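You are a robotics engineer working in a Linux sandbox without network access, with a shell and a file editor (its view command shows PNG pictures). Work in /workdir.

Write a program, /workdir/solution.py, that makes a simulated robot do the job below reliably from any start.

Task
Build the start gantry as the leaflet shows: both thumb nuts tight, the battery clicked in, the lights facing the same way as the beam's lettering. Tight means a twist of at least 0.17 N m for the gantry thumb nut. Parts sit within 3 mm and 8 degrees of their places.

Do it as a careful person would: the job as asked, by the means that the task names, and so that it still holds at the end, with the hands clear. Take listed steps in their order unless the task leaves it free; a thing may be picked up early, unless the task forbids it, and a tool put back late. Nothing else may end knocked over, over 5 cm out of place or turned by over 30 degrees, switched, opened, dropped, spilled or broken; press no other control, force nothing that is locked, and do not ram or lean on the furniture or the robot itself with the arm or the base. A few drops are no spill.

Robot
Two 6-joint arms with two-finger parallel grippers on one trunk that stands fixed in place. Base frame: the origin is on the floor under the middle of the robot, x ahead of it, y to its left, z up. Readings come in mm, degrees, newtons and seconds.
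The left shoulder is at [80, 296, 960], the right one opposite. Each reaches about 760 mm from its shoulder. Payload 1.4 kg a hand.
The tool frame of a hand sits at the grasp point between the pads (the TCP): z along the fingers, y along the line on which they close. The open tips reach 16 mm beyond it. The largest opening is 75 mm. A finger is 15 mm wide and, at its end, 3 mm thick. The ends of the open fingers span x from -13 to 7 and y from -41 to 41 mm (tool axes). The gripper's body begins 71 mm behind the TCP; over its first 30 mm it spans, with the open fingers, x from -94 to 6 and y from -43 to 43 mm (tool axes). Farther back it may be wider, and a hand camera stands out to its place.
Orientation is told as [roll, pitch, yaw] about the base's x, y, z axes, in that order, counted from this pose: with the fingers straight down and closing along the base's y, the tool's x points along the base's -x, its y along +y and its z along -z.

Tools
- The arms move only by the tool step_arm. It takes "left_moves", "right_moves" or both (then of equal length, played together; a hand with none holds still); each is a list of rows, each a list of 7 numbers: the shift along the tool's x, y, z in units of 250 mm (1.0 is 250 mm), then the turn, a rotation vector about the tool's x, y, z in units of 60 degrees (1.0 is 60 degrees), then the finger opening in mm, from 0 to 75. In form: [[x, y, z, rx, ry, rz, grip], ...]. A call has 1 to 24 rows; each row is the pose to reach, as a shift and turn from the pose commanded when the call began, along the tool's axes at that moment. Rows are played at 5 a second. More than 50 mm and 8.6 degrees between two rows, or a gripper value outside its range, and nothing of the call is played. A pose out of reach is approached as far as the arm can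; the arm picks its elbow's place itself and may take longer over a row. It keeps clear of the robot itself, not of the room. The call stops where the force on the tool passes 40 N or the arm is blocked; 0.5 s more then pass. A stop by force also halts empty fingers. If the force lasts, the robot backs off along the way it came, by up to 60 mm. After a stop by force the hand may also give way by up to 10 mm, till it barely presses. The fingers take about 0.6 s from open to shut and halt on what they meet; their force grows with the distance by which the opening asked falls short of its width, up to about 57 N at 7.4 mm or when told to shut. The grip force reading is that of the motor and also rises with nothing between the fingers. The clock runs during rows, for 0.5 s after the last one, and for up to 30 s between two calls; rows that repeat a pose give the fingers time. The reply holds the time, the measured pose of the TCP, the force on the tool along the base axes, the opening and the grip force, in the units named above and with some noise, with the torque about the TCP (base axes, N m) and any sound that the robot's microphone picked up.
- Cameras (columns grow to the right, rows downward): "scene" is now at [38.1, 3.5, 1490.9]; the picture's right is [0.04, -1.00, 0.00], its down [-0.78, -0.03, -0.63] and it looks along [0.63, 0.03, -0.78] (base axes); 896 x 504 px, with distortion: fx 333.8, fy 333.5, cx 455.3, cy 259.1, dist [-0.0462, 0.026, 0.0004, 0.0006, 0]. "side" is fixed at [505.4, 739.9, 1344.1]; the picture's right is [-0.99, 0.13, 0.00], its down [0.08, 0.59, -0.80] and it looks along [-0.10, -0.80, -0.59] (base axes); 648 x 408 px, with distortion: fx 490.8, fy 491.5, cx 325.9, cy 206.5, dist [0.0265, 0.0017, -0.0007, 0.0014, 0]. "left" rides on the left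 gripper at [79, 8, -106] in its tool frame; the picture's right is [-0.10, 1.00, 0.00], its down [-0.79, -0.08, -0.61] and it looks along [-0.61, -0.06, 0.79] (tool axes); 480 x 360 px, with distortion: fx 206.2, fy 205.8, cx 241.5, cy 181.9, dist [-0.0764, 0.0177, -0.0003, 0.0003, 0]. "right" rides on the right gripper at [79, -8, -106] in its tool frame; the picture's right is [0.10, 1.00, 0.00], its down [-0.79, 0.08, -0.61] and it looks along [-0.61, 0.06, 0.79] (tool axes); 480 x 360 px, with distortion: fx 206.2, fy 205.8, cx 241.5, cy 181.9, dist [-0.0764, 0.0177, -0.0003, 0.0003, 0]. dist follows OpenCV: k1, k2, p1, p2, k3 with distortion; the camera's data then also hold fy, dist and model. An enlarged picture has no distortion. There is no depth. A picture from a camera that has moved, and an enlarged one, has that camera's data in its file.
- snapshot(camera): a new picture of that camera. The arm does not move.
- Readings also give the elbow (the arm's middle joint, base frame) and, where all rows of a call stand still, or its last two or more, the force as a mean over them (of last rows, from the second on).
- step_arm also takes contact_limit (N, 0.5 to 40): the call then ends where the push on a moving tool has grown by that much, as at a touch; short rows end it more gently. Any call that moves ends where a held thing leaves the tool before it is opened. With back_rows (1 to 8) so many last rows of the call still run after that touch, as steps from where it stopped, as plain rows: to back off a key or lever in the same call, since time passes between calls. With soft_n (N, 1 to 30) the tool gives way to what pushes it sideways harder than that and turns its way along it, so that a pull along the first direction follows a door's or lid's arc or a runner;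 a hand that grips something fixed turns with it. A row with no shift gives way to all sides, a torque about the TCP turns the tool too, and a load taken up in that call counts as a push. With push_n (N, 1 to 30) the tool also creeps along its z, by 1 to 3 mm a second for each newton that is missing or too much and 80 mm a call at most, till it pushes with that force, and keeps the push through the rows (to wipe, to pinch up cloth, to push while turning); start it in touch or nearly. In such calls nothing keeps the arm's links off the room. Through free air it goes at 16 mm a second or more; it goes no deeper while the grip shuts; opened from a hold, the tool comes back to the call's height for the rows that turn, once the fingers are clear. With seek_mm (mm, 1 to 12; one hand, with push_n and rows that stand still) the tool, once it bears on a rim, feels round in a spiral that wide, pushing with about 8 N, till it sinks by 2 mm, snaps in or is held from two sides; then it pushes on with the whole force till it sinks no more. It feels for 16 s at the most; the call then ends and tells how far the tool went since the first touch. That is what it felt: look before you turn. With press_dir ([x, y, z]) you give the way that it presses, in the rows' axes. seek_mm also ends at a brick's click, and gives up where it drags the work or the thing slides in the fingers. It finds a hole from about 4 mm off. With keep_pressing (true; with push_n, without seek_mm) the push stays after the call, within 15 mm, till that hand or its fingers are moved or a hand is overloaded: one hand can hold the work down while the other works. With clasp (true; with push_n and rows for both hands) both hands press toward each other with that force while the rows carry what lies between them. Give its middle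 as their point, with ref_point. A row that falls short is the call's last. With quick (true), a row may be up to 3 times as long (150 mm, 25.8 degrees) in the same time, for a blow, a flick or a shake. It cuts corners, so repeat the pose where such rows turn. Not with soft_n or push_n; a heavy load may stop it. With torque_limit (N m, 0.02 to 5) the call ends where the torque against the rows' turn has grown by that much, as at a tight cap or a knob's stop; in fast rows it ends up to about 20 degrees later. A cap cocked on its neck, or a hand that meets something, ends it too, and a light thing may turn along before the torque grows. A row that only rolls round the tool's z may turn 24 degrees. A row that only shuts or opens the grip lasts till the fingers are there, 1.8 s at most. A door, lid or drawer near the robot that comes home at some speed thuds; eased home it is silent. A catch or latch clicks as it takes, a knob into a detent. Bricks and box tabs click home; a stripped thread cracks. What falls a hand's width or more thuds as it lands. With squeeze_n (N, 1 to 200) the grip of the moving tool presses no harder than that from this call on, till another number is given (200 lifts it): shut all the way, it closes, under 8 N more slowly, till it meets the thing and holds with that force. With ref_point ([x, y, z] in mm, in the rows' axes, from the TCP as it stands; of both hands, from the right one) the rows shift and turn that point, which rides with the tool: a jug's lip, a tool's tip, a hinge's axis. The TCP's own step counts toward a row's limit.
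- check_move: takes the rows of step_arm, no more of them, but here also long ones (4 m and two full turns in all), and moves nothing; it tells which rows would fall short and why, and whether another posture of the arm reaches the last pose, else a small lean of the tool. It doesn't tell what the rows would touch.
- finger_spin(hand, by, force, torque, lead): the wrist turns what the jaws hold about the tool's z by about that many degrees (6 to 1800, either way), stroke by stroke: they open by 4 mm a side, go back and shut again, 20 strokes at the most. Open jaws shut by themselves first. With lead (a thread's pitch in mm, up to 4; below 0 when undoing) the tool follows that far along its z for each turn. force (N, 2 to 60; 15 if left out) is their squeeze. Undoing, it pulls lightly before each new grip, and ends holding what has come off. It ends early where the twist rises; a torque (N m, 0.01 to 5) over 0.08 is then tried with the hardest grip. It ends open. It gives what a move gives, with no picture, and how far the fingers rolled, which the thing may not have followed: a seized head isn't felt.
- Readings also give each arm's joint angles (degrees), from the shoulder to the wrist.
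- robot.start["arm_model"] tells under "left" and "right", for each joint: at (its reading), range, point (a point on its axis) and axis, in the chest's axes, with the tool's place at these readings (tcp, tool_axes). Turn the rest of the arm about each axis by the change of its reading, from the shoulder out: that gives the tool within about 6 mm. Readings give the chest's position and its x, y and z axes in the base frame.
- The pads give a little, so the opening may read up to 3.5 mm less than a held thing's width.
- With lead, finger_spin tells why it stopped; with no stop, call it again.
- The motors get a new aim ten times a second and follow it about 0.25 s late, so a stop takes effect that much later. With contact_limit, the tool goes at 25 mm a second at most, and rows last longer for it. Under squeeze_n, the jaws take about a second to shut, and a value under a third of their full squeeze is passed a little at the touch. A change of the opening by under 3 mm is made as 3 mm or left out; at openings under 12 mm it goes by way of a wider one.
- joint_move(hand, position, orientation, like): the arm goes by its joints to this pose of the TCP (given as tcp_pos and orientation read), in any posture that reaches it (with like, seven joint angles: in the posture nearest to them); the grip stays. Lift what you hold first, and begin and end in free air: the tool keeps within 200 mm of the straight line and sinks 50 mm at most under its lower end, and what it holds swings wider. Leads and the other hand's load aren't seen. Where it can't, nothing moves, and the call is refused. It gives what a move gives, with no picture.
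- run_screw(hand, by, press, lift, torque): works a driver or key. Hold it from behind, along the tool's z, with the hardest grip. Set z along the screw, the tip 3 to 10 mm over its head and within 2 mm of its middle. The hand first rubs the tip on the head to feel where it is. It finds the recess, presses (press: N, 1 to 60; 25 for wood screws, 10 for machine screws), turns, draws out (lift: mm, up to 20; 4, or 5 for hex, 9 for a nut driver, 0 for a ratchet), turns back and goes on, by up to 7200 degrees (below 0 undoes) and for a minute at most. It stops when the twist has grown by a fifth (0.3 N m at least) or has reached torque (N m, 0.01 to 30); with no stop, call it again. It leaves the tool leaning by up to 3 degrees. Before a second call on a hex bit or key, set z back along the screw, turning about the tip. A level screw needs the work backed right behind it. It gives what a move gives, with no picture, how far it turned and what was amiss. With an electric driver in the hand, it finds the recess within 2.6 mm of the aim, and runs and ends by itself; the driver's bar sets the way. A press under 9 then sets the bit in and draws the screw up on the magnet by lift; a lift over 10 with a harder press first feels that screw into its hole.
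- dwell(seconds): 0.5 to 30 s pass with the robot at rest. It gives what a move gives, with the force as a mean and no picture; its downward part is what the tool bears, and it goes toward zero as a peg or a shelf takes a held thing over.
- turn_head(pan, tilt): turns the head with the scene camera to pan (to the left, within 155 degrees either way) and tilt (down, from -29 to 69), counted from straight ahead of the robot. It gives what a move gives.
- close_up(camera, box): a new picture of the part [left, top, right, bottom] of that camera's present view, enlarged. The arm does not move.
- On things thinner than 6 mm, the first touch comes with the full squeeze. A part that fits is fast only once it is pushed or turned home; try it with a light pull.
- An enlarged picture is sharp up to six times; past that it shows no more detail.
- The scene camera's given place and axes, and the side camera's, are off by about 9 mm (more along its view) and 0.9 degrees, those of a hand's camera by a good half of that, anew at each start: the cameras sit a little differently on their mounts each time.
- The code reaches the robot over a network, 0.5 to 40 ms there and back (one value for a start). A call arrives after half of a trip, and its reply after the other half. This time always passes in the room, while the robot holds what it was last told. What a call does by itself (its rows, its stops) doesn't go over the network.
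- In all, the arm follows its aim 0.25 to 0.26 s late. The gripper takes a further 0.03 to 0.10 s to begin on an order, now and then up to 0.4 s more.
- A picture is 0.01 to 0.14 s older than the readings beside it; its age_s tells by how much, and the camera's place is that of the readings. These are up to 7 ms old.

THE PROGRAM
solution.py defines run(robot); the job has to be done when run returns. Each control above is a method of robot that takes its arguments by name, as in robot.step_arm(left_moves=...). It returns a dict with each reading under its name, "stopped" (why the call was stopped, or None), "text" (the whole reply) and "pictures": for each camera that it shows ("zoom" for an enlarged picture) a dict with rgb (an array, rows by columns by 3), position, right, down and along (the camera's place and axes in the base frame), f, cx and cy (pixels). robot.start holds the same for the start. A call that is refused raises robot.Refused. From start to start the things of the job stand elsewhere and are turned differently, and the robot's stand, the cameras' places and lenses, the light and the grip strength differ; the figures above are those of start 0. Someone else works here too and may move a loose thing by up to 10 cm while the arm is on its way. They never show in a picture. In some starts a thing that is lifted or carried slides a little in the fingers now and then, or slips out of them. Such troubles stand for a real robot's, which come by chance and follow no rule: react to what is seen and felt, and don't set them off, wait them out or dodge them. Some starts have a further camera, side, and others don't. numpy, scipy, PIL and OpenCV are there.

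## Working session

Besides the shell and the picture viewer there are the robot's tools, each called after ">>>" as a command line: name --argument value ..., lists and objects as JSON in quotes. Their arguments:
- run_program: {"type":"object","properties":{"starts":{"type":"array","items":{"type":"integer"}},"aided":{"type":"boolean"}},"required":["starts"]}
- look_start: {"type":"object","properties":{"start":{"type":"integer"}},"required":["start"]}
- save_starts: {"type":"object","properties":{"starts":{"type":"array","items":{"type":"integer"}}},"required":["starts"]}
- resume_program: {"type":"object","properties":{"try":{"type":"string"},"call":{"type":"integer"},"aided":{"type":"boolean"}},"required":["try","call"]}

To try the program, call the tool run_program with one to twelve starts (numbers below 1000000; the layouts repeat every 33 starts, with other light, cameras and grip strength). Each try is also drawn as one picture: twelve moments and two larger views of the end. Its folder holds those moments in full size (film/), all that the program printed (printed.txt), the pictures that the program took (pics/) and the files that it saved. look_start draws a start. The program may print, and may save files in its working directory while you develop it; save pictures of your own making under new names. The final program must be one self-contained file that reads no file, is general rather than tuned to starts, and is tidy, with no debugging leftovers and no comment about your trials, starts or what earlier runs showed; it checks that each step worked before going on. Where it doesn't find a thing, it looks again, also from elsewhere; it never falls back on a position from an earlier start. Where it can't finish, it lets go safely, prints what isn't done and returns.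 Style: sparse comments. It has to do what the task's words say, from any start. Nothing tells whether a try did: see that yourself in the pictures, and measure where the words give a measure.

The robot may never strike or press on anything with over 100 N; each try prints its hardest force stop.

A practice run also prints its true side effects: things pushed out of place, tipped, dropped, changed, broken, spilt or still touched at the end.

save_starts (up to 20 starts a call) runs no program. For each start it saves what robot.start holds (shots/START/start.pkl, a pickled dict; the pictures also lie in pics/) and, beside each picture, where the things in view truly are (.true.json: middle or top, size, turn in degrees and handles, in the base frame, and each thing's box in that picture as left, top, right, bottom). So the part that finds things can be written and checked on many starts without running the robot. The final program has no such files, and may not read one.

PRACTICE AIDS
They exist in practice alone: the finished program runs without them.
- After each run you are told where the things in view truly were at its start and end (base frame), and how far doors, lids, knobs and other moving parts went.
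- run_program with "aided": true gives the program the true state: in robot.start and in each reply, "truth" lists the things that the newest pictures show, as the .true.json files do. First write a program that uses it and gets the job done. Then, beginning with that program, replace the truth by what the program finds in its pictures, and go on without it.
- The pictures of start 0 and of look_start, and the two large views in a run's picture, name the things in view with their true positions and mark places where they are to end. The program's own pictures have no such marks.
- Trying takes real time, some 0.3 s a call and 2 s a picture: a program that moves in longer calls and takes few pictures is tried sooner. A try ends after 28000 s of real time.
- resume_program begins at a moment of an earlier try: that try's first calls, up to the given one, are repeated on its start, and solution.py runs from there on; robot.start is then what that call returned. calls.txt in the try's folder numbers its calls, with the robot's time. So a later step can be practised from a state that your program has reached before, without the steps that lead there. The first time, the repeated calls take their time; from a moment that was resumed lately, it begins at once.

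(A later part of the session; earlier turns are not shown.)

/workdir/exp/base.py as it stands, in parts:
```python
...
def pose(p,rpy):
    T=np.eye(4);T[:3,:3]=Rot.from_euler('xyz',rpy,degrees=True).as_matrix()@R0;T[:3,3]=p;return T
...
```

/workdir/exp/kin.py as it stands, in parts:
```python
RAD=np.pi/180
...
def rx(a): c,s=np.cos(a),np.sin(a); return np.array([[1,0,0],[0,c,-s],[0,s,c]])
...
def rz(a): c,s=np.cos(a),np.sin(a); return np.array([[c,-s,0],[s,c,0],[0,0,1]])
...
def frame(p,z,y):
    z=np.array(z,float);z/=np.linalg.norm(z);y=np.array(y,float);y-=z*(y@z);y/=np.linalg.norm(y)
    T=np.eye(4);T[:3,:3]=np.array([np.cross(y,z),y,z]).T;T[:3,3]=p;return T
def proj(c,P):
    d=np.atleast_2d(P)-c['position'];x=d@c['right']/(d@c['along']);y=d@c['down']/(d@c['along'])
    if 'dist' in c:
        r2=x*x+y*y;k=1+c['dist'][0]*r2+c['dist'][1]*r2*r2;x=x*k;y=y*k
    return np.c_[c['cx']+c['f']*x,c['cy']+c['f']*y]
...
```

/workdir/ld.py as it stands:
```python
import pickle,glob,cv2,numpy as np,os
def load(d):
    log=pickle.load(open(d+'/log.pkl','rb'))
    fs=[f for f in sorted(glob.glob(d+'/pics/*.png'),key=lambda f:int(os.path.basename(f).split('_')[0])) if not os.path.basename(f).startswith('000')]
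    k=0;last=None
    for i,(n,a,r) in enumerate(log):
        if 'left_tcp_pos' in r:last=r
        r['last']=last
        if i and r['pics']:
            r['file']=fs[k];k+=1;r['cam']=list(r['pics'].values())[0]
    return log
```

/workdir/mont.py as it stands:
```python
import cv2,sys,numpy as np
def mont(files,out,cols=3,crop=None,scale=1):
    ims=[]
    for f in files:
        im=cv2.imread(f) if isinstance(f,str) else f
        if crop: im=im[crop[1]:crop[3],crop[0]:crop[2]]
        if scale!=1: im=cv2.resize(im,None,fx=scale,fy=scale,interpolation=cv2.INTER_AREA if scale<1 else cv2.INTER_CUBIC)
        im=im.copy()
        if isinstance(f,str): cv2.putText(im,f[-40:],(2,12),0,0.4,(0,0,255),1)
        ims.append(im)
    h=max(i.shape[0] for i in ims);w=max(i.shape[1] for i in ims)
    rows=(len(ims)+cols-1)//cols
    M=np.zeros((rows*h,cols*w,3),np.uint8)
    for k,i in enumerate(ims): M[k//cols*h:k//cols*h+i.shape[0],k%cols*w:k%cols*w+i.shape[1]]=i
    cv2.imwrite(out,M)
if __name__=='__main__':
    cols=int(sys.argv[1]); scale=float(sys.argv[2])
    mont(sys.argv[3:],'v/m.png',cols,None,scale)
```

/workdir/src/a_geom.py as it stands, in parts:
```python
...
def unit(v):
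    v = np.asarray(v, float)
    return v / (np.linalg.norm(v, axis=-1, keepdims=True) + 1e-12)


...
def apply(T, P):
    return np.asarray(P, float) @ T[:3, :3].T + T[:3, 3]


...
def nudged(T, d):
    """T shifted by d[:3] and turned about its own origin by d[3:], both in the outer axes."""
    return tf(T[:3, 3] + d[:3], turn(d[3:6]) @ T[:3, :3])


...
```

View /workdir/v/m.png

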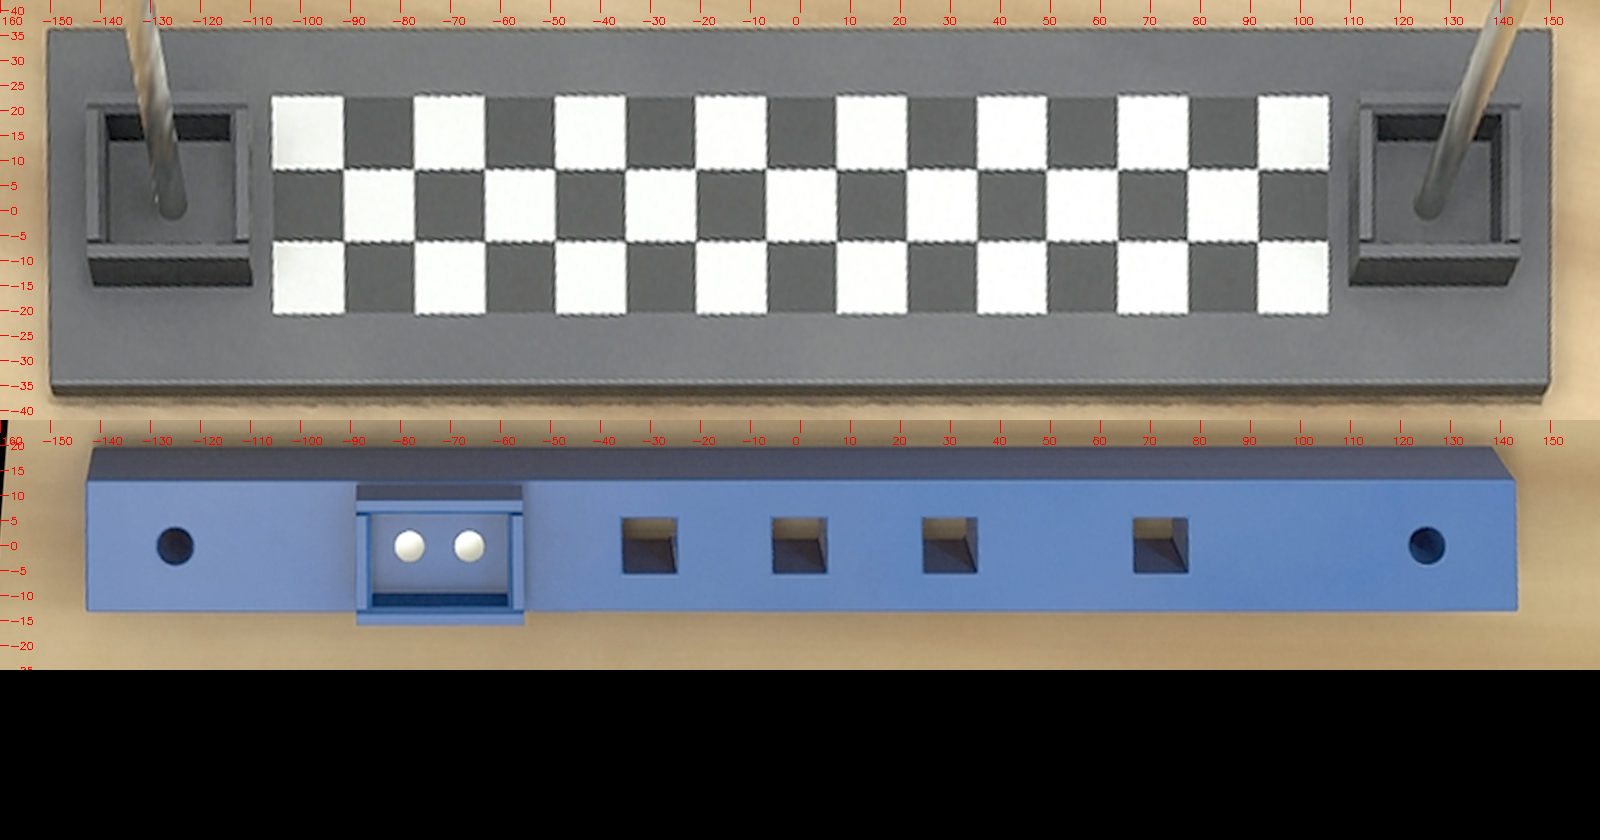

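```bash
cd /workdir
cat > t4.py <<'EOF'
import pickle,json,numpy as np,cv2
exec(open('exp/base.py').read());exec(open('exp/kin.py').read())
from mont import mont
np.set_printoptions(precision=2,suppress=True,linewidth=200)
W=[];tiles=[]
for s in list(range(36))+[66,67]:
    st=pickle.load(open(f'shots/{s}/start.pkl','rb'))
    for cam in ['scene','left','right']:
        im=st['pictures'][cam]['rgb'].astype(float)+4
        u=np.log(im[...,0]/im[...,1]);v=np.log(im[...,2]/im[...,1])
        X,Y=np.meshgrid(np.arange(320,600,5.),np.arange(-480,330,5.));uv=proj(st['pictures'][cam],np.c_[X.ravel(),Y.ravel(),0*X.ravel()+740]).astype(int)
        ok=(uv>=0).all(1)&(uv[:,0]<im.shape[1])&(uv[:,1]<im.shape[0]);uv=uv[ok];px=im[uv[:,1],uv[:,0]];uu=u[uv[:,1],uv[:,0]];vv=v[uv[:,1],uv[:,0]]
        m=(uu-vv>.35)&(uu-vv<1.1)&(px.max(1)>70)
        W.append([np.median(uu[m]),np.median(vv[m]),np.median(px[m,1]),uu[m].std(),vv[m].std()])
    tiles.append(cv2.resize(st['pictures']['scene']['rgb'][...,::-1],(224,126),interpolation=cv2.INTER_AREA))
W=np.array(W);print(W.mean(0),W.std(0),W.min(0),W.max(0))
print([ (pickle.load(open(f'shots/{s}/start.pkl','rb'))['pictures'][c]['f'],pickle.load(open(f'shots/{s}/start.pkl','rb'))['pictures'][c]['rgb'].shape[:2]) for s in range(6) for c in ['scene','left']])
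for s in range(6):
    st=pickle.load(open(f'shots/{s}/start.pkl','rb'))
    for h in ['left','right']:
        T=pose(st[h+'_tcp_pos'],st[h+'_orientation']);c=st['pictures'][h];print(h,T[:3,:3].T@(c['position']-T[:3,3]),T[:3,:3].T@c['along'],T[:3,:3].T@c['right'],end=' | ')
    print(st['pictures']['scene']['position'],st['head pan, tilt'])
mont(tiles,'v/m.png',7)
EOF
python3 t4.py
```

```text
[  0.21  -0.42 155.65   0.04   0.06] [ 0.03  0.02 13.59  0.01  0.01] [  0.1   -0.49 121.     0.03   0.04] [  0.28  -0.37 195.     0.06   0.08]
[(333.8, (504, 896)), (206.2, (360, 480)), (332.9, (504, 896)), (206.2, (360, 480)), (365.6, (504, 896)), (206.2, (360, 480)), (331.9, (504, 896)), (206.2, (360, 480)), (407.0, (504, 896)), (206.2, (360, 480)), (323.8, (504, 896)), (206.2, (360, 480))]
left [  80.15    7.37 -107.73] [-0.61 -0.06  0.79] [-0.1  1.   0. ] | right [  79.32   -8.24 -105.8 ] [-0.61  0.06  0.79] [ 0.1   0.99 -0.  ] | [  38.1    3.5 1490.9] [2.4, 51.0]
left [  79.19    7.03 -107.29] [-0.61 -0.06  0.79] [-0.1  1.   0. ] | right [  79.41   -7.74 -105.93] [-0.61  0.06  0.79] [0.1 1.  0. ] | [  30.1   13.2 1482.7] [9.8, 56.8]
left [  79.93    7.06 -107.4 ] [-0.61 -0.06  0.79] [-0.1  1.  -0. ] | right [  79.39   -7.75 -106.14] [-0.61  0.06  0.79] [ 0.1  1.  -0. ] | [  24.7  -10.  1476.9] [-8.0, 61.2]
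left [  79.06    7.45 -107.04] [-0.61 -0.06  0.79] [-0.1  1.   0. ] | right [  79.43   -7.29 -105.82] [-0.61  0.06  0.79] [0.1 1.  0. ] | [  19.5    5.4 1472.1] [4.7, 65.2]
left [  79.84    7.18 -107.5 ] [-0.61 -0.06  0.79] [-0.1  1.  -0. ] | right [  79.16   -8.12 -105.6 ] [-0.61  0.06  0.79] [0.1 1.  0. ] | [  28.4   -3.2 1479.9] [-2.5, 59.0]
left [  79.13    8.46 -107.47] [-0.61 -0.06  0.79] [-0.1  1.  -0. ] | right [  79.61   -7.5  -105.96] [-0.61  0.06  0.79] [0.1 1.  0. ] | [  41.6   -7.  1496. ] [-4.6, 47.6]
```

View /workdir/v/m.png

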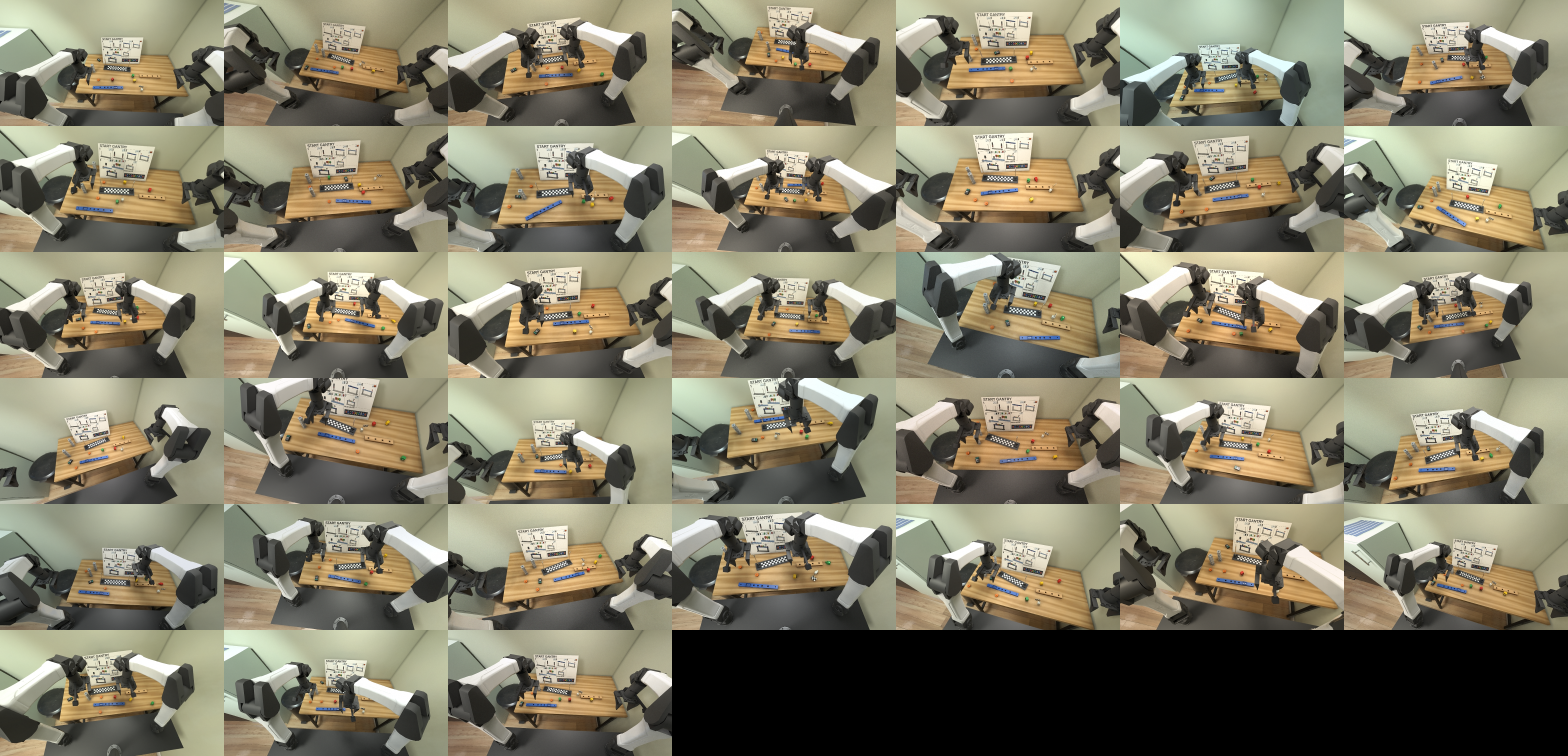

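```bash
cd /workdir; cat > src/b_shapes.py <<'EOF'


# ---------------------------------------------------------------- the parts' shapes

ANY, RED, YELLOW, GREEN, ORANGE, BLUE, GREY, DARK, WHITE, TEAL, WOOD = range(11)


def ring(radius, n=24, centre=(0, 0)):
    a = np.arange(n) * 2 * math.pi / n
    return np.c_[np.cos(a), np.sin(a)] * radius + centre


def rectangle(x0, x1, y0, y1):
    return np.array([(x0, y0), (x1, y0), (x1, y1), (x0, y1)], float)


def sides(outline):
    """Start, vector and outward normal of each side of an anticlockwise outline."""
    d = np.roll(outline, -1, 0) - outline
    return outline, d, unit(np.c_[d[:, 1], -d[:, 0]])


def lifted(xy, z):
    xy = np.atleast_2d(xy)
    return np.c_[xy, np.full(len(xy), float(z))]


class Shape:
    """Convex solids and painted marks, sampled along their edges and over their skin."""

    def __init__(self, step, grain):
        self.step, self.grain = step, grain
        self.hulls, self.blocks, self.edges, self.skin = [], [], [], []

    def line(self, F, a, b, n1, n2, out, colour, radius=0.0, crease=True):
        length = np.linalg.norm(b - a)
        n = max(1, round(length / self.step))
        R = F[:3, :3]
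        rest = np.r_[R @ unit(b - a), R @ n1, R @ n2, R @ out, radius, crease, colour, length / n]
        points = apply(F, a + np.outer((np.arange(n) + 0.5) / n, b - a))
        self.edges.append(np.c_[points, np.tile(rest, (n, 1))])

    def patch(self, F, corner, u, v, normal, colour, outline=None):
        nu, nv = (max(1, round(np.linalg.norm(d) / self.grain)) for d in (u, v))
        a, b = (g.reshape(-1, 1) for g in np.meshgrid((np.arange(nu) + 0.5) / nu, (np.arange(nv) + 0.5) / nv))
        P = corner + a * u + b * v
        if outline is not None:
            start, _, out = sides(outline)
            P = P[(P[:, :2] @ out.T <= (start * out).sum(1)).all(1)]
        rest = np.r_[F[:3, :3] @ normal, np.linalg.norm(np.cross(u, v)) / (nu * nv), colour]
        self.skin.append(np.c_[apply(F, P), np.tile(rest, (len(P), 1))])

    def prism(self, outline, z0, z1, colour, F=tf(), radius=0.0, edges=True, block=True):
        start, d, out = sides(outline)
        lo, hi = outline.min(0), outline.max(0)
        normals = np.vstack([lifted(out, 0), EZ, -EZ]) @ F[:3, :3].T
        offsets = np.r_[(start * out).sum(1), z1, -z0] - 0.3 * radius - 0.15
        self.hulls.append((normals, offsets + normals @ F[:3, 3]))
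        if block:
            self.blocks.append((F @ tf(np.r_[(lo + hi) / 2, (z0 + z1) / 2]), np.r_[hi - lo, z1 - z0] / 2))
        for z, n in ((z0, -EZ), (z1, EZ)):
            self.patch(F, np.r_[lo, z], (hi - lo)[0] * EX, (hi - lo)[1] * EY, n, colour, outline)
        core = outline - radius * (out + np.roll(out, 1, 0))
        out = lifted(out, 0)
        for i, (a, b) in enumerate(zip(core, np.roll(core, -1, 0))):
            self.patch(F, np.r_[start[i], z0], np.r_[d[i], 0], (z1 - z0) * EZ, out[i], colour)
            if edges:
                low, high, sharp = z0 + radius, z1 - radius, radius < 0.7
                for z, n in ((low, -EZ), (high, EZ)):
                    self.line(F, np.r_[a, z], np.r_[b, z], out[i], n, out[i] + n, colour, radius, sharp)
                self.line(F, np.r_[a, low], np.r_[a, high], out[i], out[i - 1], out[i] + out[i - 1], colour,
                          radius, sharp and len(outline) == 4)

    def box(self, x0, x1, y0, y1, z0, z1, colour, **more):
        self.prism(rectangle(x0, x1, y0, y1), z0, z1, colour, **more)

    def mark(self, outline, z, colour, F=tf(), edges=True):
        start, d, out = sides(outline)
        for a, b, n in zip(lifted(start, z), lifted(start + d, z), lifted(out, 0)):
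            if edges:
                self.line(F, a, b, EZ, EZ, n, colour)
        for S in self.skin:
            P = apply(inv(F), S[:, :3])
            inside = (P[:, :2] @ out.T <= (start * out).sum(1)).all(1) & (abs(P[:, 2] - z) < 0.5)
            S[inside & (S[:, 3:6] @ F[:3, 2] > 0.9), 7] = colour

    def socket(self, x, half, wall, z0, z1, colour):
        a, b = half
        self.box(x - a - wall, x + a + wall, -b - wall, -b, z0, z1, colour, edges=False)
        self.box(x - a - wall, x + a + wall, b, b + wall, z0, z1, colour, edges=False)
        self.box(x - a - wall, x - a, -b, b, z0, z1, colour, edges=False)
        self.box(x + a, x + a + wall, -b, b, z0, z1, colour, edges=False)

    def done(self):
        self.edges, self.skin = np.vstack(self.edges), np.vstack(self.skin)
        self.normals = np.vstack([n for n, _ in self.hulls])
        self.offsets = np.concatenate([d for _, d in self.hulls])
        self.firsts = np.cumsum([0] + [len(d) for _, d in self.hulls[:-1]])
        self.corners = np.vstack([apply(T, half * CUBE) for T, half in self.blocks])
        self.centre = (self.corners.min(0) + self.corners.max(0)) / 2
        self.reach = np.linalg.norm(self.corners - self.centre, axis=1).max()
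        return self

    def hides(self, points, eye):
        """Which of the points this shape hides from the eye; both are given in its frame."""
        if not len(points):
            return np.zeros(0, bool)
        height = points @ self.normals.T - self.offsets
        rate = (eye - points) @ self.normals.T
        t = -height / np.where(abs(rate) < 1e-9, 1e-9, rate)
        enter = np.maximum.reduceat(np.where(rate < 0, t, 0), self.firsts, axis=1)
        leave = np.minimum.reduceat(np.where(rate >= 0, t, 1), self.firsts, axis=1)
        return (np.maximum(enter, 0) < np.minimum(leave, 1)).any(1)


CUBE = np.array(list(itertools.product((-1, 1), repeat=3)), float)
FRONT = tf(R=rx(90 * RAD))
ROD_X, ROD_TOP, PLATE, TOWER, BEAM = 125.0, D('rodtop', 159.0), D('plate', 5.0), 120.0, D('beam', 16.0)
LIGHT_X = {'red': -30.0, 'yellow': 0.0, 'green': 30.0}
FLAG_X, BATTERY_X, PEG = D('flagx', 72.0), D('batx', -72.0), 12.0


def base_shape():
    s = Shape(2.0, 4.7)
    s.box(-150, 150, -35, 35, 0, D('plate', 5.0), DARK, radius=D('plater', 0.6))
    q = D('sq', 14.0)
    for i, j in itertools.product(range(-7, 8), range(-1, 2)):
        if (i + j) % 2 == 0:
            s.mark(rectangle(-q / 2, q / 2, -q / 2, q / 2) + (q * i, D('sqy', 14.0) * j), D('plate', 5.0) + D('decal', 0.1), WHITE)
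    for x in (-D('rodx', ROD_X), D('rodx', ROD_X)):
        s.socket(x, (13, 13), 3, PLATE, PLATE + 8, DARK)
        s.prism(ring(D('rodr', 3.0), 12, (x, 0)), PLATE, D('rodtop', 159.0) - D('cham', 1.0), ANY)
        s.mark(ring(D('tipr', 2.2), 12, (x, 0)), D('rodtop', 159.0), ANY)
    return s.done()


def beam_shape():
    s = Shape(1.5, 4.0)
    t = D('beam', 16.0)
    s.box(-D('beaml', 143), D('beaml', 143), -D('beamw', 13), D('beamw', 13), 0, t, BLUE, radius=D('beamr', 0.01))
    for F, z in ((tf(), t), (tf(R=rx(math.pi)), 0)):
        for x in (-D('holex', ROD_X), D('holex', ROD_X)):
            s.mark(ring(D('holer', 3.7), 16, (x, 0)), z, ANY, F)
        h = D('sqhole', 5.6)
        for x in (-D('lightx', 30), 0, D('lightx', 30), D('flagx', 72.0)):
            s.mark(rectangle(x - h, x + h, -h, h), z, ANY, F)
    bx = D('batx', -72.0)
    s.socket(bx, (13.7, 9.2), 3, t, t + 7, BLUE)
    s.mark(rectangle(bx - D('sockl', 16.7), bx + D('sockl', 16.7), -D('sockw', 12.2), D('sockw', 12.2)), t + D('sockh', 7), BLUE)
    for x in (-D('studx', 6), D('studx', 6)):
        s.mark(ring(D('studr', 3), 12, (bx + x, 0)), t + D('studz', 0.3), WHITE)
    s.mark(rectangle(-38, 38, 3, 13), 13, ANY, FRONT, edges=False)
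    return s.done()


def tower_shape():
    s = Shape(1.5, 4.0)
    w = D('towerw', 12.0)
    s.box(-w, w, -w, w, D('tower0', 0), D('tower1', TOWER), GREY, radius=D('towerr', 0.71))
    for F, z in ((tf(), TOWER), (tf(R=rx(math.pi)), 0)):
        s.mark(ring(D('bore', 3.7), 16), z, ANY, F)
    return s.done()


def nut_shape():
    s = Shape(1.0, 2.0)
    s.prism(ring(D('nutr', 12.2), 36), D('nut0', 0), D('nut1', 12.5), ORANGE)
    s.mark(ring(D('insr', 4.2), 16), D('insz', 13), ANY)
    s.mark(ring(D('nutbore', 3.0), 16), D('insz', 13), ANY)
    return s.done()


def battery_shape():
    s = Shape(1.0, 2.0)
    s.box(-D('batw', 13), D('batw', 13), -D('batt', 8.5), D('batt', 8.5), 0, D('batl', 46), DARK, radius=D('batr', 1.0))
    w = D('labw', 11.5)
    s.mark(rectangle(-w, w, D('s0', 37.5), D('s1', 42)), D('batt', 8.5), TEAL, FRONT)
    s.mark(rectangle(-w, w, D('s2', 34), D('s3', 36)), D('batt', 8.5), TEAL, FRONT)
    s.mark(rectangle(-9, 9, 7, 29), 8.5, ANY, FRONT, edges=False)
    return s.done()


def light_shape(colour):
    s = Shape(1.0, 2.0)
    p = D('peg', 5.0)
    s.box(-p, p, -p, p, 0, PEG, colour, radius=D('pegr', 0.5))
    s.box(-D('lw', 12), D('lw', 12), -D('ld', 10), D('ld', 10), D('l0', PEG), D('l1', 40), colour, radius=D('lr', 1.5))
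    s.prism(ring(D('ringr', 9.5), 24, (0, D('ringz', 27))), D('ld', 10), D('ringd', 13), DARK, FRONT)
    s.mark(ring(D('ringi', 7.5), 24, (0, D('ringz', 27))), D('ringd', 13), ANY, FRONT)
    return s.done()


def flag_shape():
    s = Shape(1.0, 2.0)
    p = D('peg', 5.0)
    s.box(-p, p, -p, p, 0, PEG, WHITE, radius=D('pegr', 0.5))
    s.box(-D('fw', 9), D('fw', 9), -D('fw', 9), D('fw', 9), D('f0', PEG), D('f1', 32), WHITE, radius=D('fr', 1.5))
    s.prism(ring(D('poler', 1.5), 8), 32, D('pole1', 88), ANY)
    x0, x1, z0, z1 = D('cx0', 1.5), D('cx1', 37.5), D('cz0', 59), D('cz1', 86)
    s.box(x0, x1, -0.4, 0.4, z0, z1, WHITE, edges=False)
    for F, sign in ((FRONT, 1), (tf(R=rz(math.pi)) @ FRONT, -1)):
        for i, j in itertools.product(range(4), range(3)):
            a, b = sorted(sign * (x0 + (x1 - x0) * k / 4) for k in (i, i + 1))
            s.mark(rectangle(a, b, z0 + (z1 - z0) * j / 3, z0 + (z1 - z0) * (j + 1) / 3), 0.4, ANY, F)
    return s.done()
EOF
cat > src/c_vision.py <<'EOF'


# ---------------------------------------------------------------- pictures

def soft(x):
    return 1 / (1 + np.exp(-np.clip(x, -20, 20)))


class View:
    """An undistorted picture with its camera; `pose` has the picture's right, down and along as its axes."""

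    def __init__(self, picture, pose, wood):
        self.pose, self.f = pose, picture['f']
        self.middle = np.array([picture['cx'], picture['cy']])
        image = cv2.GaussianBlur(picture['rgb'].astype(np.float32) + 5, (0, 0), 0.7)
        self.size = np.array(image.shape[1::-1])
        some = image[::4, ::4].reshape(-1, 3)
        u, v = np.log(some[:, 0] / some[:, 1]), np.log(some[:, 2] / some[:, 1])
        woody = (u > 0.07) & (u < 0.4) & (v < -0.3) & (v > -0.62) & (some[:, 1] > 90)
        self.wood = np.median(some[woody], axis=0) if woody.mean() > 0.2 else np.asarray(wood)
        self.image = image * (np.array([200, 162, 106]) / self.wood).astype(np.float32)
        self.tone = np.sqrt(self.image)
        self.maps = {}

    def colour(self, kind):
        """How much each pixel looks like that colour, from 0 to 1."""
        if kind not in self.maps:
            r, g, b = cv2.split(self.image)
            u, v, light = np.log(r / g), np.log(b / g), np.maximum(r, g)
            plain = soft((0.36 - (u - v)) / 0.04) * soft((0.3 - np.hypot(u, v + 0.08)) / 0.04)
            self.maps[kind] = {
                ANY: lambda: np.full_like(r, 0.5),
                RED: lambda: soft((u - 0.75) / 0.08) * soft((v + 0.36) / 0.06),
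                ORANGE: lambda: soft((u - 0.5) / 0.04) * soft((-0.42 - v) / 0.06),
                YELLOW: lambda: soft((0.46 - u) / 0.04) * soft((u + 0.05) / 0.04) * soft((-0.92 - v) / 0.07),
                GREEN: lambda: soft((-0.35 - u) / 0.07) * soft((-0.24 - v) / 0.05),
                TEAL: lambda: soft((-0.4 - u) / 0.07) * soft((v + 0.28) / 0.05) * soft((0.12 - v) / 0.05),
                BLUE: lambda: soft((v - 0.16) / 0.04) * soft((v - u - 0.25) / 0.05),
                GREY: lambda: plain * soft((light - 62) / 8),
                WHITE: lambda: soft((0.46 - (u - v)) / 0.04) * soft((u + 0.2) / 0.04) * soft((light - 105) / 12),
                DARK: lambda: soft((62 - light) / 6 + plain * 6) * soft((0.65 - np.hypot(u, v)) / 0.08),
                WOOD: lambda: soft((u - v - 0.42) / 0.04) * soft((0.42 - u) / 0.03) * soft((u - 0.05) / 0.03)
                * soft((v + 0.88) / 0.05) * soft((light - 60) / 8),
            }[kind]().astype(np.float32)
        return self.maps[kind]

    def project(self, points):
        c = (np.atleast_2d(points) - self.pose[:3, 3]) @ self.pose[:3, :3]
        depth = np.maximum(c[:, 2], 1.0)
        return c[:, :2] / depth[:, None] * self.f + self.middle, depth

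    def holds(self, uv, margin=2):
        return ((uv > margin) & (uv < self.size - 1 - margin)).all(-1)

    def ray(self, uv):
        return unit(lifted((np.atleast_2d(uv) - self.middle) / self.f, 1) @ self.pose[:3, :3].T)

    def on_plane(self, uv, z):
        d = self.ray(uv)
        return self.pose[:3, 3] + d * ((z - self.pose[2, 3]) / d[:, 2:])

    def hidden(self, points, blockers):
        out = np.zeros(len(points), bool)
        for shape, T in blockers:
            back = inv(T)
            out |= shape.hides(apply(back, points), apply(back, self.pose[:3, 3]))
        return out


def sample(image, uv):
    return cv2.remap(image, uv.astype(np.float32), None, cv2.INTER_LINEAR, borderMode=cv2.BORDER_REPLICATE)


def seen_skin(view, shape, T, blockers=(), every=1):
    """Pixel, area facing the camera and colour of each skin sample in sight."""
    S, eye = shape.skin[::every], apply(inv(T), view.pose[:3, 3])
    facing = (unit(eye - S[:, :3]) * S[:, 3:6]).sum(1)
    keep = (facing > 0.05) & (S[:, 7] != ANY)
    S, facing = S[keep], facing[keep]
    keep = ~shape.hides(S[:, :3], eye)
    P = apply(T, S[:, :3])
    keep[keep] = ~view.hidden(P[keep], blockers)
    return view.project(P[keep])[0], (S[:, 6] * facing)[keep] * every, S[keep, 7].astype(int)


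def match(view, shape, T, shifts=np.zeros((1, 2)), blockers=(), every=1):
    """For each shift in pixels: the area that has its expected colour, less the area that has not."""
    uv, area, kind = seen_skin(view, shape, T, blockers, every)
    score, seen = np.zeros(len(shifts)), 1e-6
    for k in np.unique(kind):
        at = uv[kind == k][None] + shifts[:, None]
        score += ((2 * sample(view.colour(k), at) - 1) * view.holds(at)) @ area[kind == k]
        seen += area[kind == k] @ view.holds(uv[kind == k])
    return score, seen


def seen_edges(view, shape, T, blockers, span):
    """The model's edge samples in sight, each with the picture's edges found within `span` mm across it."""
    E, eye = shape.edges, apply(inv(T), view.pose[:3, 3])
    sight = unit(eye - E[:, :3])
    f1, f2 = (sight * E[:, 6:9]).sum(1), (sight * E[:, 9:12]).sum(1)
    painted = (E[:, 6:9] * E[:, 9:12]).sum(1) > 0.999
    outline = f1 * f2 < 0
    keep = outline | ((np.minimum(f1, f2) > 0.12) & (E[:, 16] > 0))
    E, sight, border = E[keep], sight[keep], (outline | painted)[keep]
    across = np.cross(E[:, 3:6], sight)
    slant = np.linalg.norm(across, axis=1)
    across = unit(across) * np.sign((across * E[:, 12:15]).sum(1))[:, None]
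    P = E[:, :3] + E[:, 15:16] * np.where(border[:, None], across, unit(E[:, 12:15]))
    W, across = apply(T, P), across @ T[:3, :3].T
    uv, depth = view.project(W)
    keep = view.holds(uv, 3) & (slant > 0.2)
    keep[keep] = ~shape.hides(P[keep] + 0.3 * sight[keep], eye)
    keep[keep] = ~view.hidden(W[keep], blockers)
    if keep.sum() < 6:
        return None
    E, P, W, uv, depth, across, border, slant = (a[keep] for a in (E, P, W, uv, depth, across, border, slant))
    along = view.project(W + 0.1 * E[:, 3:6] @ T[:3, :3].T)[0] - uv
    normal = unit(np.c_[along[:, 1], -along[:, 0]])
    normal *= np.sign(((view.project(W + 0.1 * across)[0] - uv) * normal).sum(1))[:, None]
    scale = view.f / depth
    half = int(max(4, span * np.median(scale) + 3))
    steps = np.arange(-half, half + 1.0)
    at = uv[:, None] + steps[None, :, None] * normal[:, None]
    along = unit(along)[:, None]
    tone = sum(sample(view.tone, at + k * along) for k in (-1.2, 0, 1.2)) / 3
    slope = np.linalg.norm(tone[:, 2:] - tone[:, :-2], axis=2) * view.holds(at[:, 1:-1], 1)
    before, here, after = slope[:, :-2], slope[:, 1:-1], slope[:, 2:]
    strength = np.where((here > before) & (here >= after), here ** 2 / (here ** 2 + 0.9 ** 2), 0)
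    offset = steps[2:-2] + 0.5 * (before - after) / np.minimum(before - 2 * here + after, -1e-6) * (strength > 0)
    kind = E[:, 17].astype(int)
    for k in np.unique(kind[kind != ANY]):
        rows = kind == k
        like = sample(view.colour(k), at[rows])
        inner, outer = like[:, :-4], like[:, 4:]
        strength[rows] *= (0.1 + 0.9 * inner) * np.where(border[rows, None], 1 - 0.7 * outer, 0.2 + 0.8 * outer)
    best = np.argsort(-strength, axis=1)[:, :6]
    return dict(P=P, uv=uv, normal=normal, scale=scale, weight=np.minimum(E[:, 18] * slant * scale / 6, 1),
                offset=np.take_along_axis(offset, best, 1), strength=np.take_along_axis(strength, best, 1))


def edge_terms(view, e, T, width):
    """Residuals in mm, their derivatives by a nudge of T, their weights, and how well each sample is backed."""
    W = apply(T, e['P'])
    uv, depth = view.project(W)
    miss = e['offset'] - ((uv - e['uv']) * e['normal']).sum(1)[:, None]
    sigma = np.maximum(width * e['scale'], 0.7)[:, None]
    share = e['strength'] * np.exp(-0.5 * (miss / sigma) ** 2)
    total = share.sum(1)
    residual = (share * miss).sum(1) / (total + 1e-9) / e['scale']
    slope = np.c_[e['normal'], -((uv - view.middle) * e['normal']).sum(1) / view.f] @ view.pose[:3, :3].T
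    J = np.c_[slope, np.cross(W - T[:3, 3], slope)]
    backing = total / (total + 0.1)
    noise = 0.25 ** 2 + (0.8 / e['scale']) ** 2 + 0.3 * width ** 2
    return residual, J, e['weight'] * backing / noise, backing


def spread(shift, angle):
    """The information of a belief with these standard errors, in mm and degrees."""
    return np.diag(1 / np.r_[np.broadcast_to(shift, 3), np.broadcast_to(angle, 3) * RAD] ** 2)


def fit(views, shape, T, belief, blockers=(), widths=(1.6, 0.8, 0.4, 0.2), expected=None):
    """Moves T till the shape's edges lie on the pictures'. Returns the pose, its information and the backed share."""
    expected = T if expected is None else expected
    H, backed = np.zeros((6, 6)), 0.0
    for width in widths:
        found = [(v, seen_edges(v, shape, T, blockers, 2.5 * width)) for v in views]
        found = [(v, e) for v, e in found if e is not None]
        if not found:
            return T, np.zeros((6, 6)), 0.0
        for _ in range(5):
            r, J, w, backing = (np.concatenate(a) for a in zip(*(edge_terms(v, e, T, width) for v, e in found)))
            H = (J.T * w) @ J
            T = nudged(T, np.linalg.solve(H + belief, (J.T * w) @ r + belief @ gap(expected, T)))
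        backed = np.average(backing, weights=np.concatenate([e['weight'] for _, e in found]))
    return T, H, backed


def slide(view, shape, T, span, blockers=(), level=False):
    """Shifts T across the view, or over the table, to where its colours match best."""
    for reach, n in ((span, 8), (span / 6, 3)):
        centre = apply(T, shape.centre)
        a, b = (EX, EY) if level else view.pose[:3, :2].T
        grid = np.array([i * a + j * b for i in range(-n, n + 1) for j in range(-n, n + 1)]) * reach / n
        score, _ = match(view, shape, T, view.project(centre + grid)[0] - view.project(centre)[0], blockers)
        T = tf(grid[np.argmax(score - 0.2 * np.linalg.norm(grid, axis=1))]) @ T
    return T
EOF
cat > dev.py <<'EOF'
import pickle,glob,os,sys,json,time
DIM={}
def D(n,v): return DIM.setdefault(n,v)
for f in sorted(glob.glob('/workdir/src/*.py')): exec(compile(open(f).read(),f,'exec'))
from ld import load
from mont import mont
np.set_printoptions(precision=2,suppress=True,linewidth=200)
def campose(c):
    U,_,V=np.linalg.svd(np.array([c['right'],c['down'],c['along']]).T);return tf(c['position'],U@V)
def mkview(r,pose=None):
    c=dict(r['cam']);c['rgb']=cv2.imread(r['file'])[...,::-1].copy()
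    if 'dist' in c:
        K=np.array([[c['f'],0,c['cx']],[0,c['fy'],c['cy']],[0,0,1]]);K2=K.copy();K2[1,1]=c['f'];c['rgb']=cv2.undistort(c['rgb'],K,np.array(c['dist'],float),None,K2)
    return View(c,campose(c) if pose is None else pose,(195,158,104))
def draw(view,items,up=1,blockers=(),crop=None):
    im=np.clip(view.image[...,::-1],0,255).astype(np.uint8).copy()
    if up!=1: im=cv2.resize(im,None,fx=up,fy=up,interpolation=cv2.INTER_CUBIC)
    al=[]
    for shape,T in items:
        e=seen_edges(view,shape,T,blockers,.5)
        if e is None: continue
        b=edge_terms(view,e,T,.2)[3]
        for (u,v),k in zip((e['uv']+.5)*up-.5,b): cv2.circle(im,(int(u*16),int(v*16)),14,(0,255,0) if k>.5 else (255,0,255),-1,cv2.LINE_AA,4)
        al.append(e['uv']*up)
    if crop and al:
        al=np.vstack(al);c=(al.min(0)+al.max(0))/2;x=int(np.clip(c[0]-crop[0]/2,0,max(0,im.shape[1]-crop[0])));y=int(np.clip(c[1]-crop[1]/2,0,max(0,im.shape[0]-crop[1])));im=im[y:y+crop[1],x:x+crop[0]]
    return im
EOF
cat > t5.py <<'EOF'
from dev import *
B=base_shape();print(len(B.edges),len(B.skin))
ims=[];data=[]
for d,ids,(x,y,yaw) in [('runs/007_start31',[8,23,27,31,35,39,43,47,51,110,114,118,122,126,130,134,138],(461,50,-76)),('runs/007_start12',[7,22,26,30,34,38,42,47,51,101,105,109,114,118,122,126,130],(492,30,-85))]:
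    log=load(d);T0=tf((x,y,740),rz(yaw*RAD))
    for i in ids:
        t=time.time();vs=[mkview(log[i][2])]
        if i>10: vs.append(mkview(log[i-1][2]))
        best=None
        for a in range(-8,9,2):
            T=slide(vs[-1],B,nudged(T0,np.r_[0,0,0,0,0,a*RAD]),40,level=True);s,n=match(vs[-1],B,T)
            if best is None or s[0]>best[0]: best=(s[0],T,n)
        T,H,b=fit(vs,B,best[1],spread(30,5),widths=(4,3,2,1.6,.8,.4,.2))
        print(i,log[i][1]['camera'],round(best[0]/best[2],2),round(b,2),gap(T,T0)/[1,1,1,RAD,RAD,RAD],np.sqrt(np.diag(np.linalg.inv(H+1e-9*np.eye(6))))/[1,1,1,RAD,RAD,RAD],round(time.time()-t,2))
        if i>10: ims.append(draw(vs[0],[(B,T)]))
        data.append((d,i,T,b))
pickle.dump(data,open('v/basefits.pkl','wb'))
mont(ims[:12],'v/m.png',4)
EOF
python3 t5.py
```

```text
3280 3218
8 scene 0.55 0.86 [ 3.7   2.58 22.64  0.31 -0.52 -0.65] [0.12 0.03 0.2  0.03 0.05 0.03] 0.3
23 left 0.3 0.72 [ -7.39  15.31 -10.97   0.7    2.64  -0.78] [0.19 0.14 0.23 0.06 0.08 0.06] 0.31
27 left 0.55 0.84 [-14.72  13.15  -6.71   1.35   2.4   -0.8 ] [0.12 0.06 0.18 0.05 0.07 0.04] 0.32
31 left 0.22 0.78 [-17.41  -3.57  -1.48  -0.23   3.06  -0.74] [0.11 0.09 0.25 0.06 0.07 0.04] 0.31
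35 left 0.58 0.87 [-7.59 18.72  2.12  1.94  2.59 -1.04] [0.15 0.15 0.56 0.2  0.13 0.07] 0.28
39 left 0.47 0.82 [-11.27  15.65  -5.94   0.91   2.13  -0.63] [0.11 0.07 0.22 0.05 0.06 0.05] 0.3
43 left 0.48 0.83 [-12.93  15.87  -7.22   1.42   2.57  -0.55] [0.14 0.08 0.21 0.05 0.07 0.04] 0.33
47 left 0.37 0.81 [-10.59  14.84  -0.16   1.78   1.72  -0.81] [0.17 0.08 0.18 0.07 0.1  0.08] 0.31
51 left 0.44 0.82 [-11.51  20.27  -5.36   1.38   2.16  -0.51] [0.13 0.08 0.24 0.06 0.07 0.04] 0.31
110 right 0.32 0.8 [-11.49 -24.15 -15.84  -0.75   3.27  -3.23] [0.48 0.32 0.83 0.2  0.19 0.22] 0.25
114 right 0.32 0.79 [-10.98 -24.97 -12.5   -0.93   3.7   -3.76] [0.33 0.22 0.69 0.23 0.2  0.15] 0.26
118 right 0.33 0.82 [-15.46 -17.95 -22.7   -0.02   4.58  -2.66] [0.17 0.06 0.22 0.07 0.11 0.06] 0.32
122 right -1.0 0.59 [ -4.37  -8.2  -12.22  -4.92   4.36   4.72] [ 4.29 11.86  5.5   2.59  0.93  1.76] 0.24
126 right 0.42 0.78 [-21.13 -20.14 -23.24   0.03   3.84  -2.51] [0.61 0.54 1.19 0.26 0.22 0.24] 0.25
130 right 0.0 0.44 [11.04 30.02 -7.85 -5.16 -3.33 -9.7 ] [12.69  5.48  2.12  1.79  0.83  5.87] 0.23
134 right 0.0 0.3 [ 13.06  28.59 -38.66   1.28  -1.18 -10.31] [17.97 12.61  6.23  2.5   0.78  6.86] 0.23
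138 right 0.16 0.82 [-20.33 -15.56 -20.53  -0.33   5.65  -2.53] [0.13 0.07 0.22 0.06 0.09 0.05] 0.32
7 scene 0.54 0.83 [-0.3   0.75 -0.43 -0.34 -1.02  0.46] [0.13 0.03 0.21 0.04 0.06 0.03] 0.3
22 left 0.18 0.83 [-20.72  24.53 -11.71   3.62   5.46  -0.75] [0.18 0.05 0.27 0.13 0.13 0.09] 0.31
26 left -0.08 0.46 [-33.24  42.07 -11.08   1.94   9.77  -0.83] [0.33 0.25 0.45 0.12 0.13 0.1 ] 0.3
30 left 0.2 0.69 [-25.78  21.4  -14.63   0.73   4.9   -1.5 ] [0.12 0.09 0.26 0.08 0.09 0.06] 0.32
34 left 0.26 0.8 [-9.51 26.62 -2.11  4.33  3.59 -0.85] [0.18 0.08 0.18 0.07 0.11 0.08] 0.32
38 left 0.13 0.78 [-19.05  34.24  -2.18   4.08   5.28  -0.46] [0.26 0.09 0.58 0.23 0.19 0.12] 0.29
42 left 0.17 0.68 [-20.49  20.27 -18.07   1.36   6.39  -1.1 ] [0.16 0.43 0.46 0.09 0.07 0.05] 0.29
47 left 0.21 0.79 [-16.24  25.03 -15.05   3.62   4.05  -0.58] [0.15 0.06 0.18 0.07 0.1  0.06] 0.32
51 left 0.25 0.79 [-26.87  18.47 -11.31   2.36   5.95  -0.75] [0.1  0.06 0.19 0.05 0.09 0.04] 0.32
101 right 0.18 0.76 [-16.9    7.48   2.44   1.77   0.97  -1.71] [0.37 0.15 0.41 0.19 0.17 0.16] 0.31
105 right 0.41 0.8 [-16.86   8.97   0.31   2.45   0.89  -1.26] [0.45 0.21 0.49 0.17 0.19 0.16] 0.3
109 right 0.71 0.78 [-14.39   0.91  -5.19   1.72   1.01  -1.79] [1.39 0.63 0.86 0.16 0.2  0.49] 0.25
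114 right 0.13 0.76 [-16.42  16.83  -0.26   3.14   0.91  -2.3 ] [0.43 0.13 0.45 0.11 0.19 0.15] 0.31
118 right 0.39 0.5 [-12.97   9.4    5.88   0.82   1.64  -3.04] [0.45 0.18 0.47 0.16 0.22 0.18] 0.31
122 right 0.28 0.8 [-20.69  15.95  -0.09   2.86   1.19  -1.58] [0.29 0.08 0.3  0.09 0.16 0.12] 0.31
126 right 0.27 0.62 [-20.79  17.11   1.     3.06   1.82  -1.53] [0.44 0.13 0.42 0.13 0.21 0.18] 0.32
130 right 0.0 0.79 [-27.4   10.06 -16.02   3.56   1.53  -1.93] [0.41 0.09 0.27 0.09 0.17 0.18] 0.32
```

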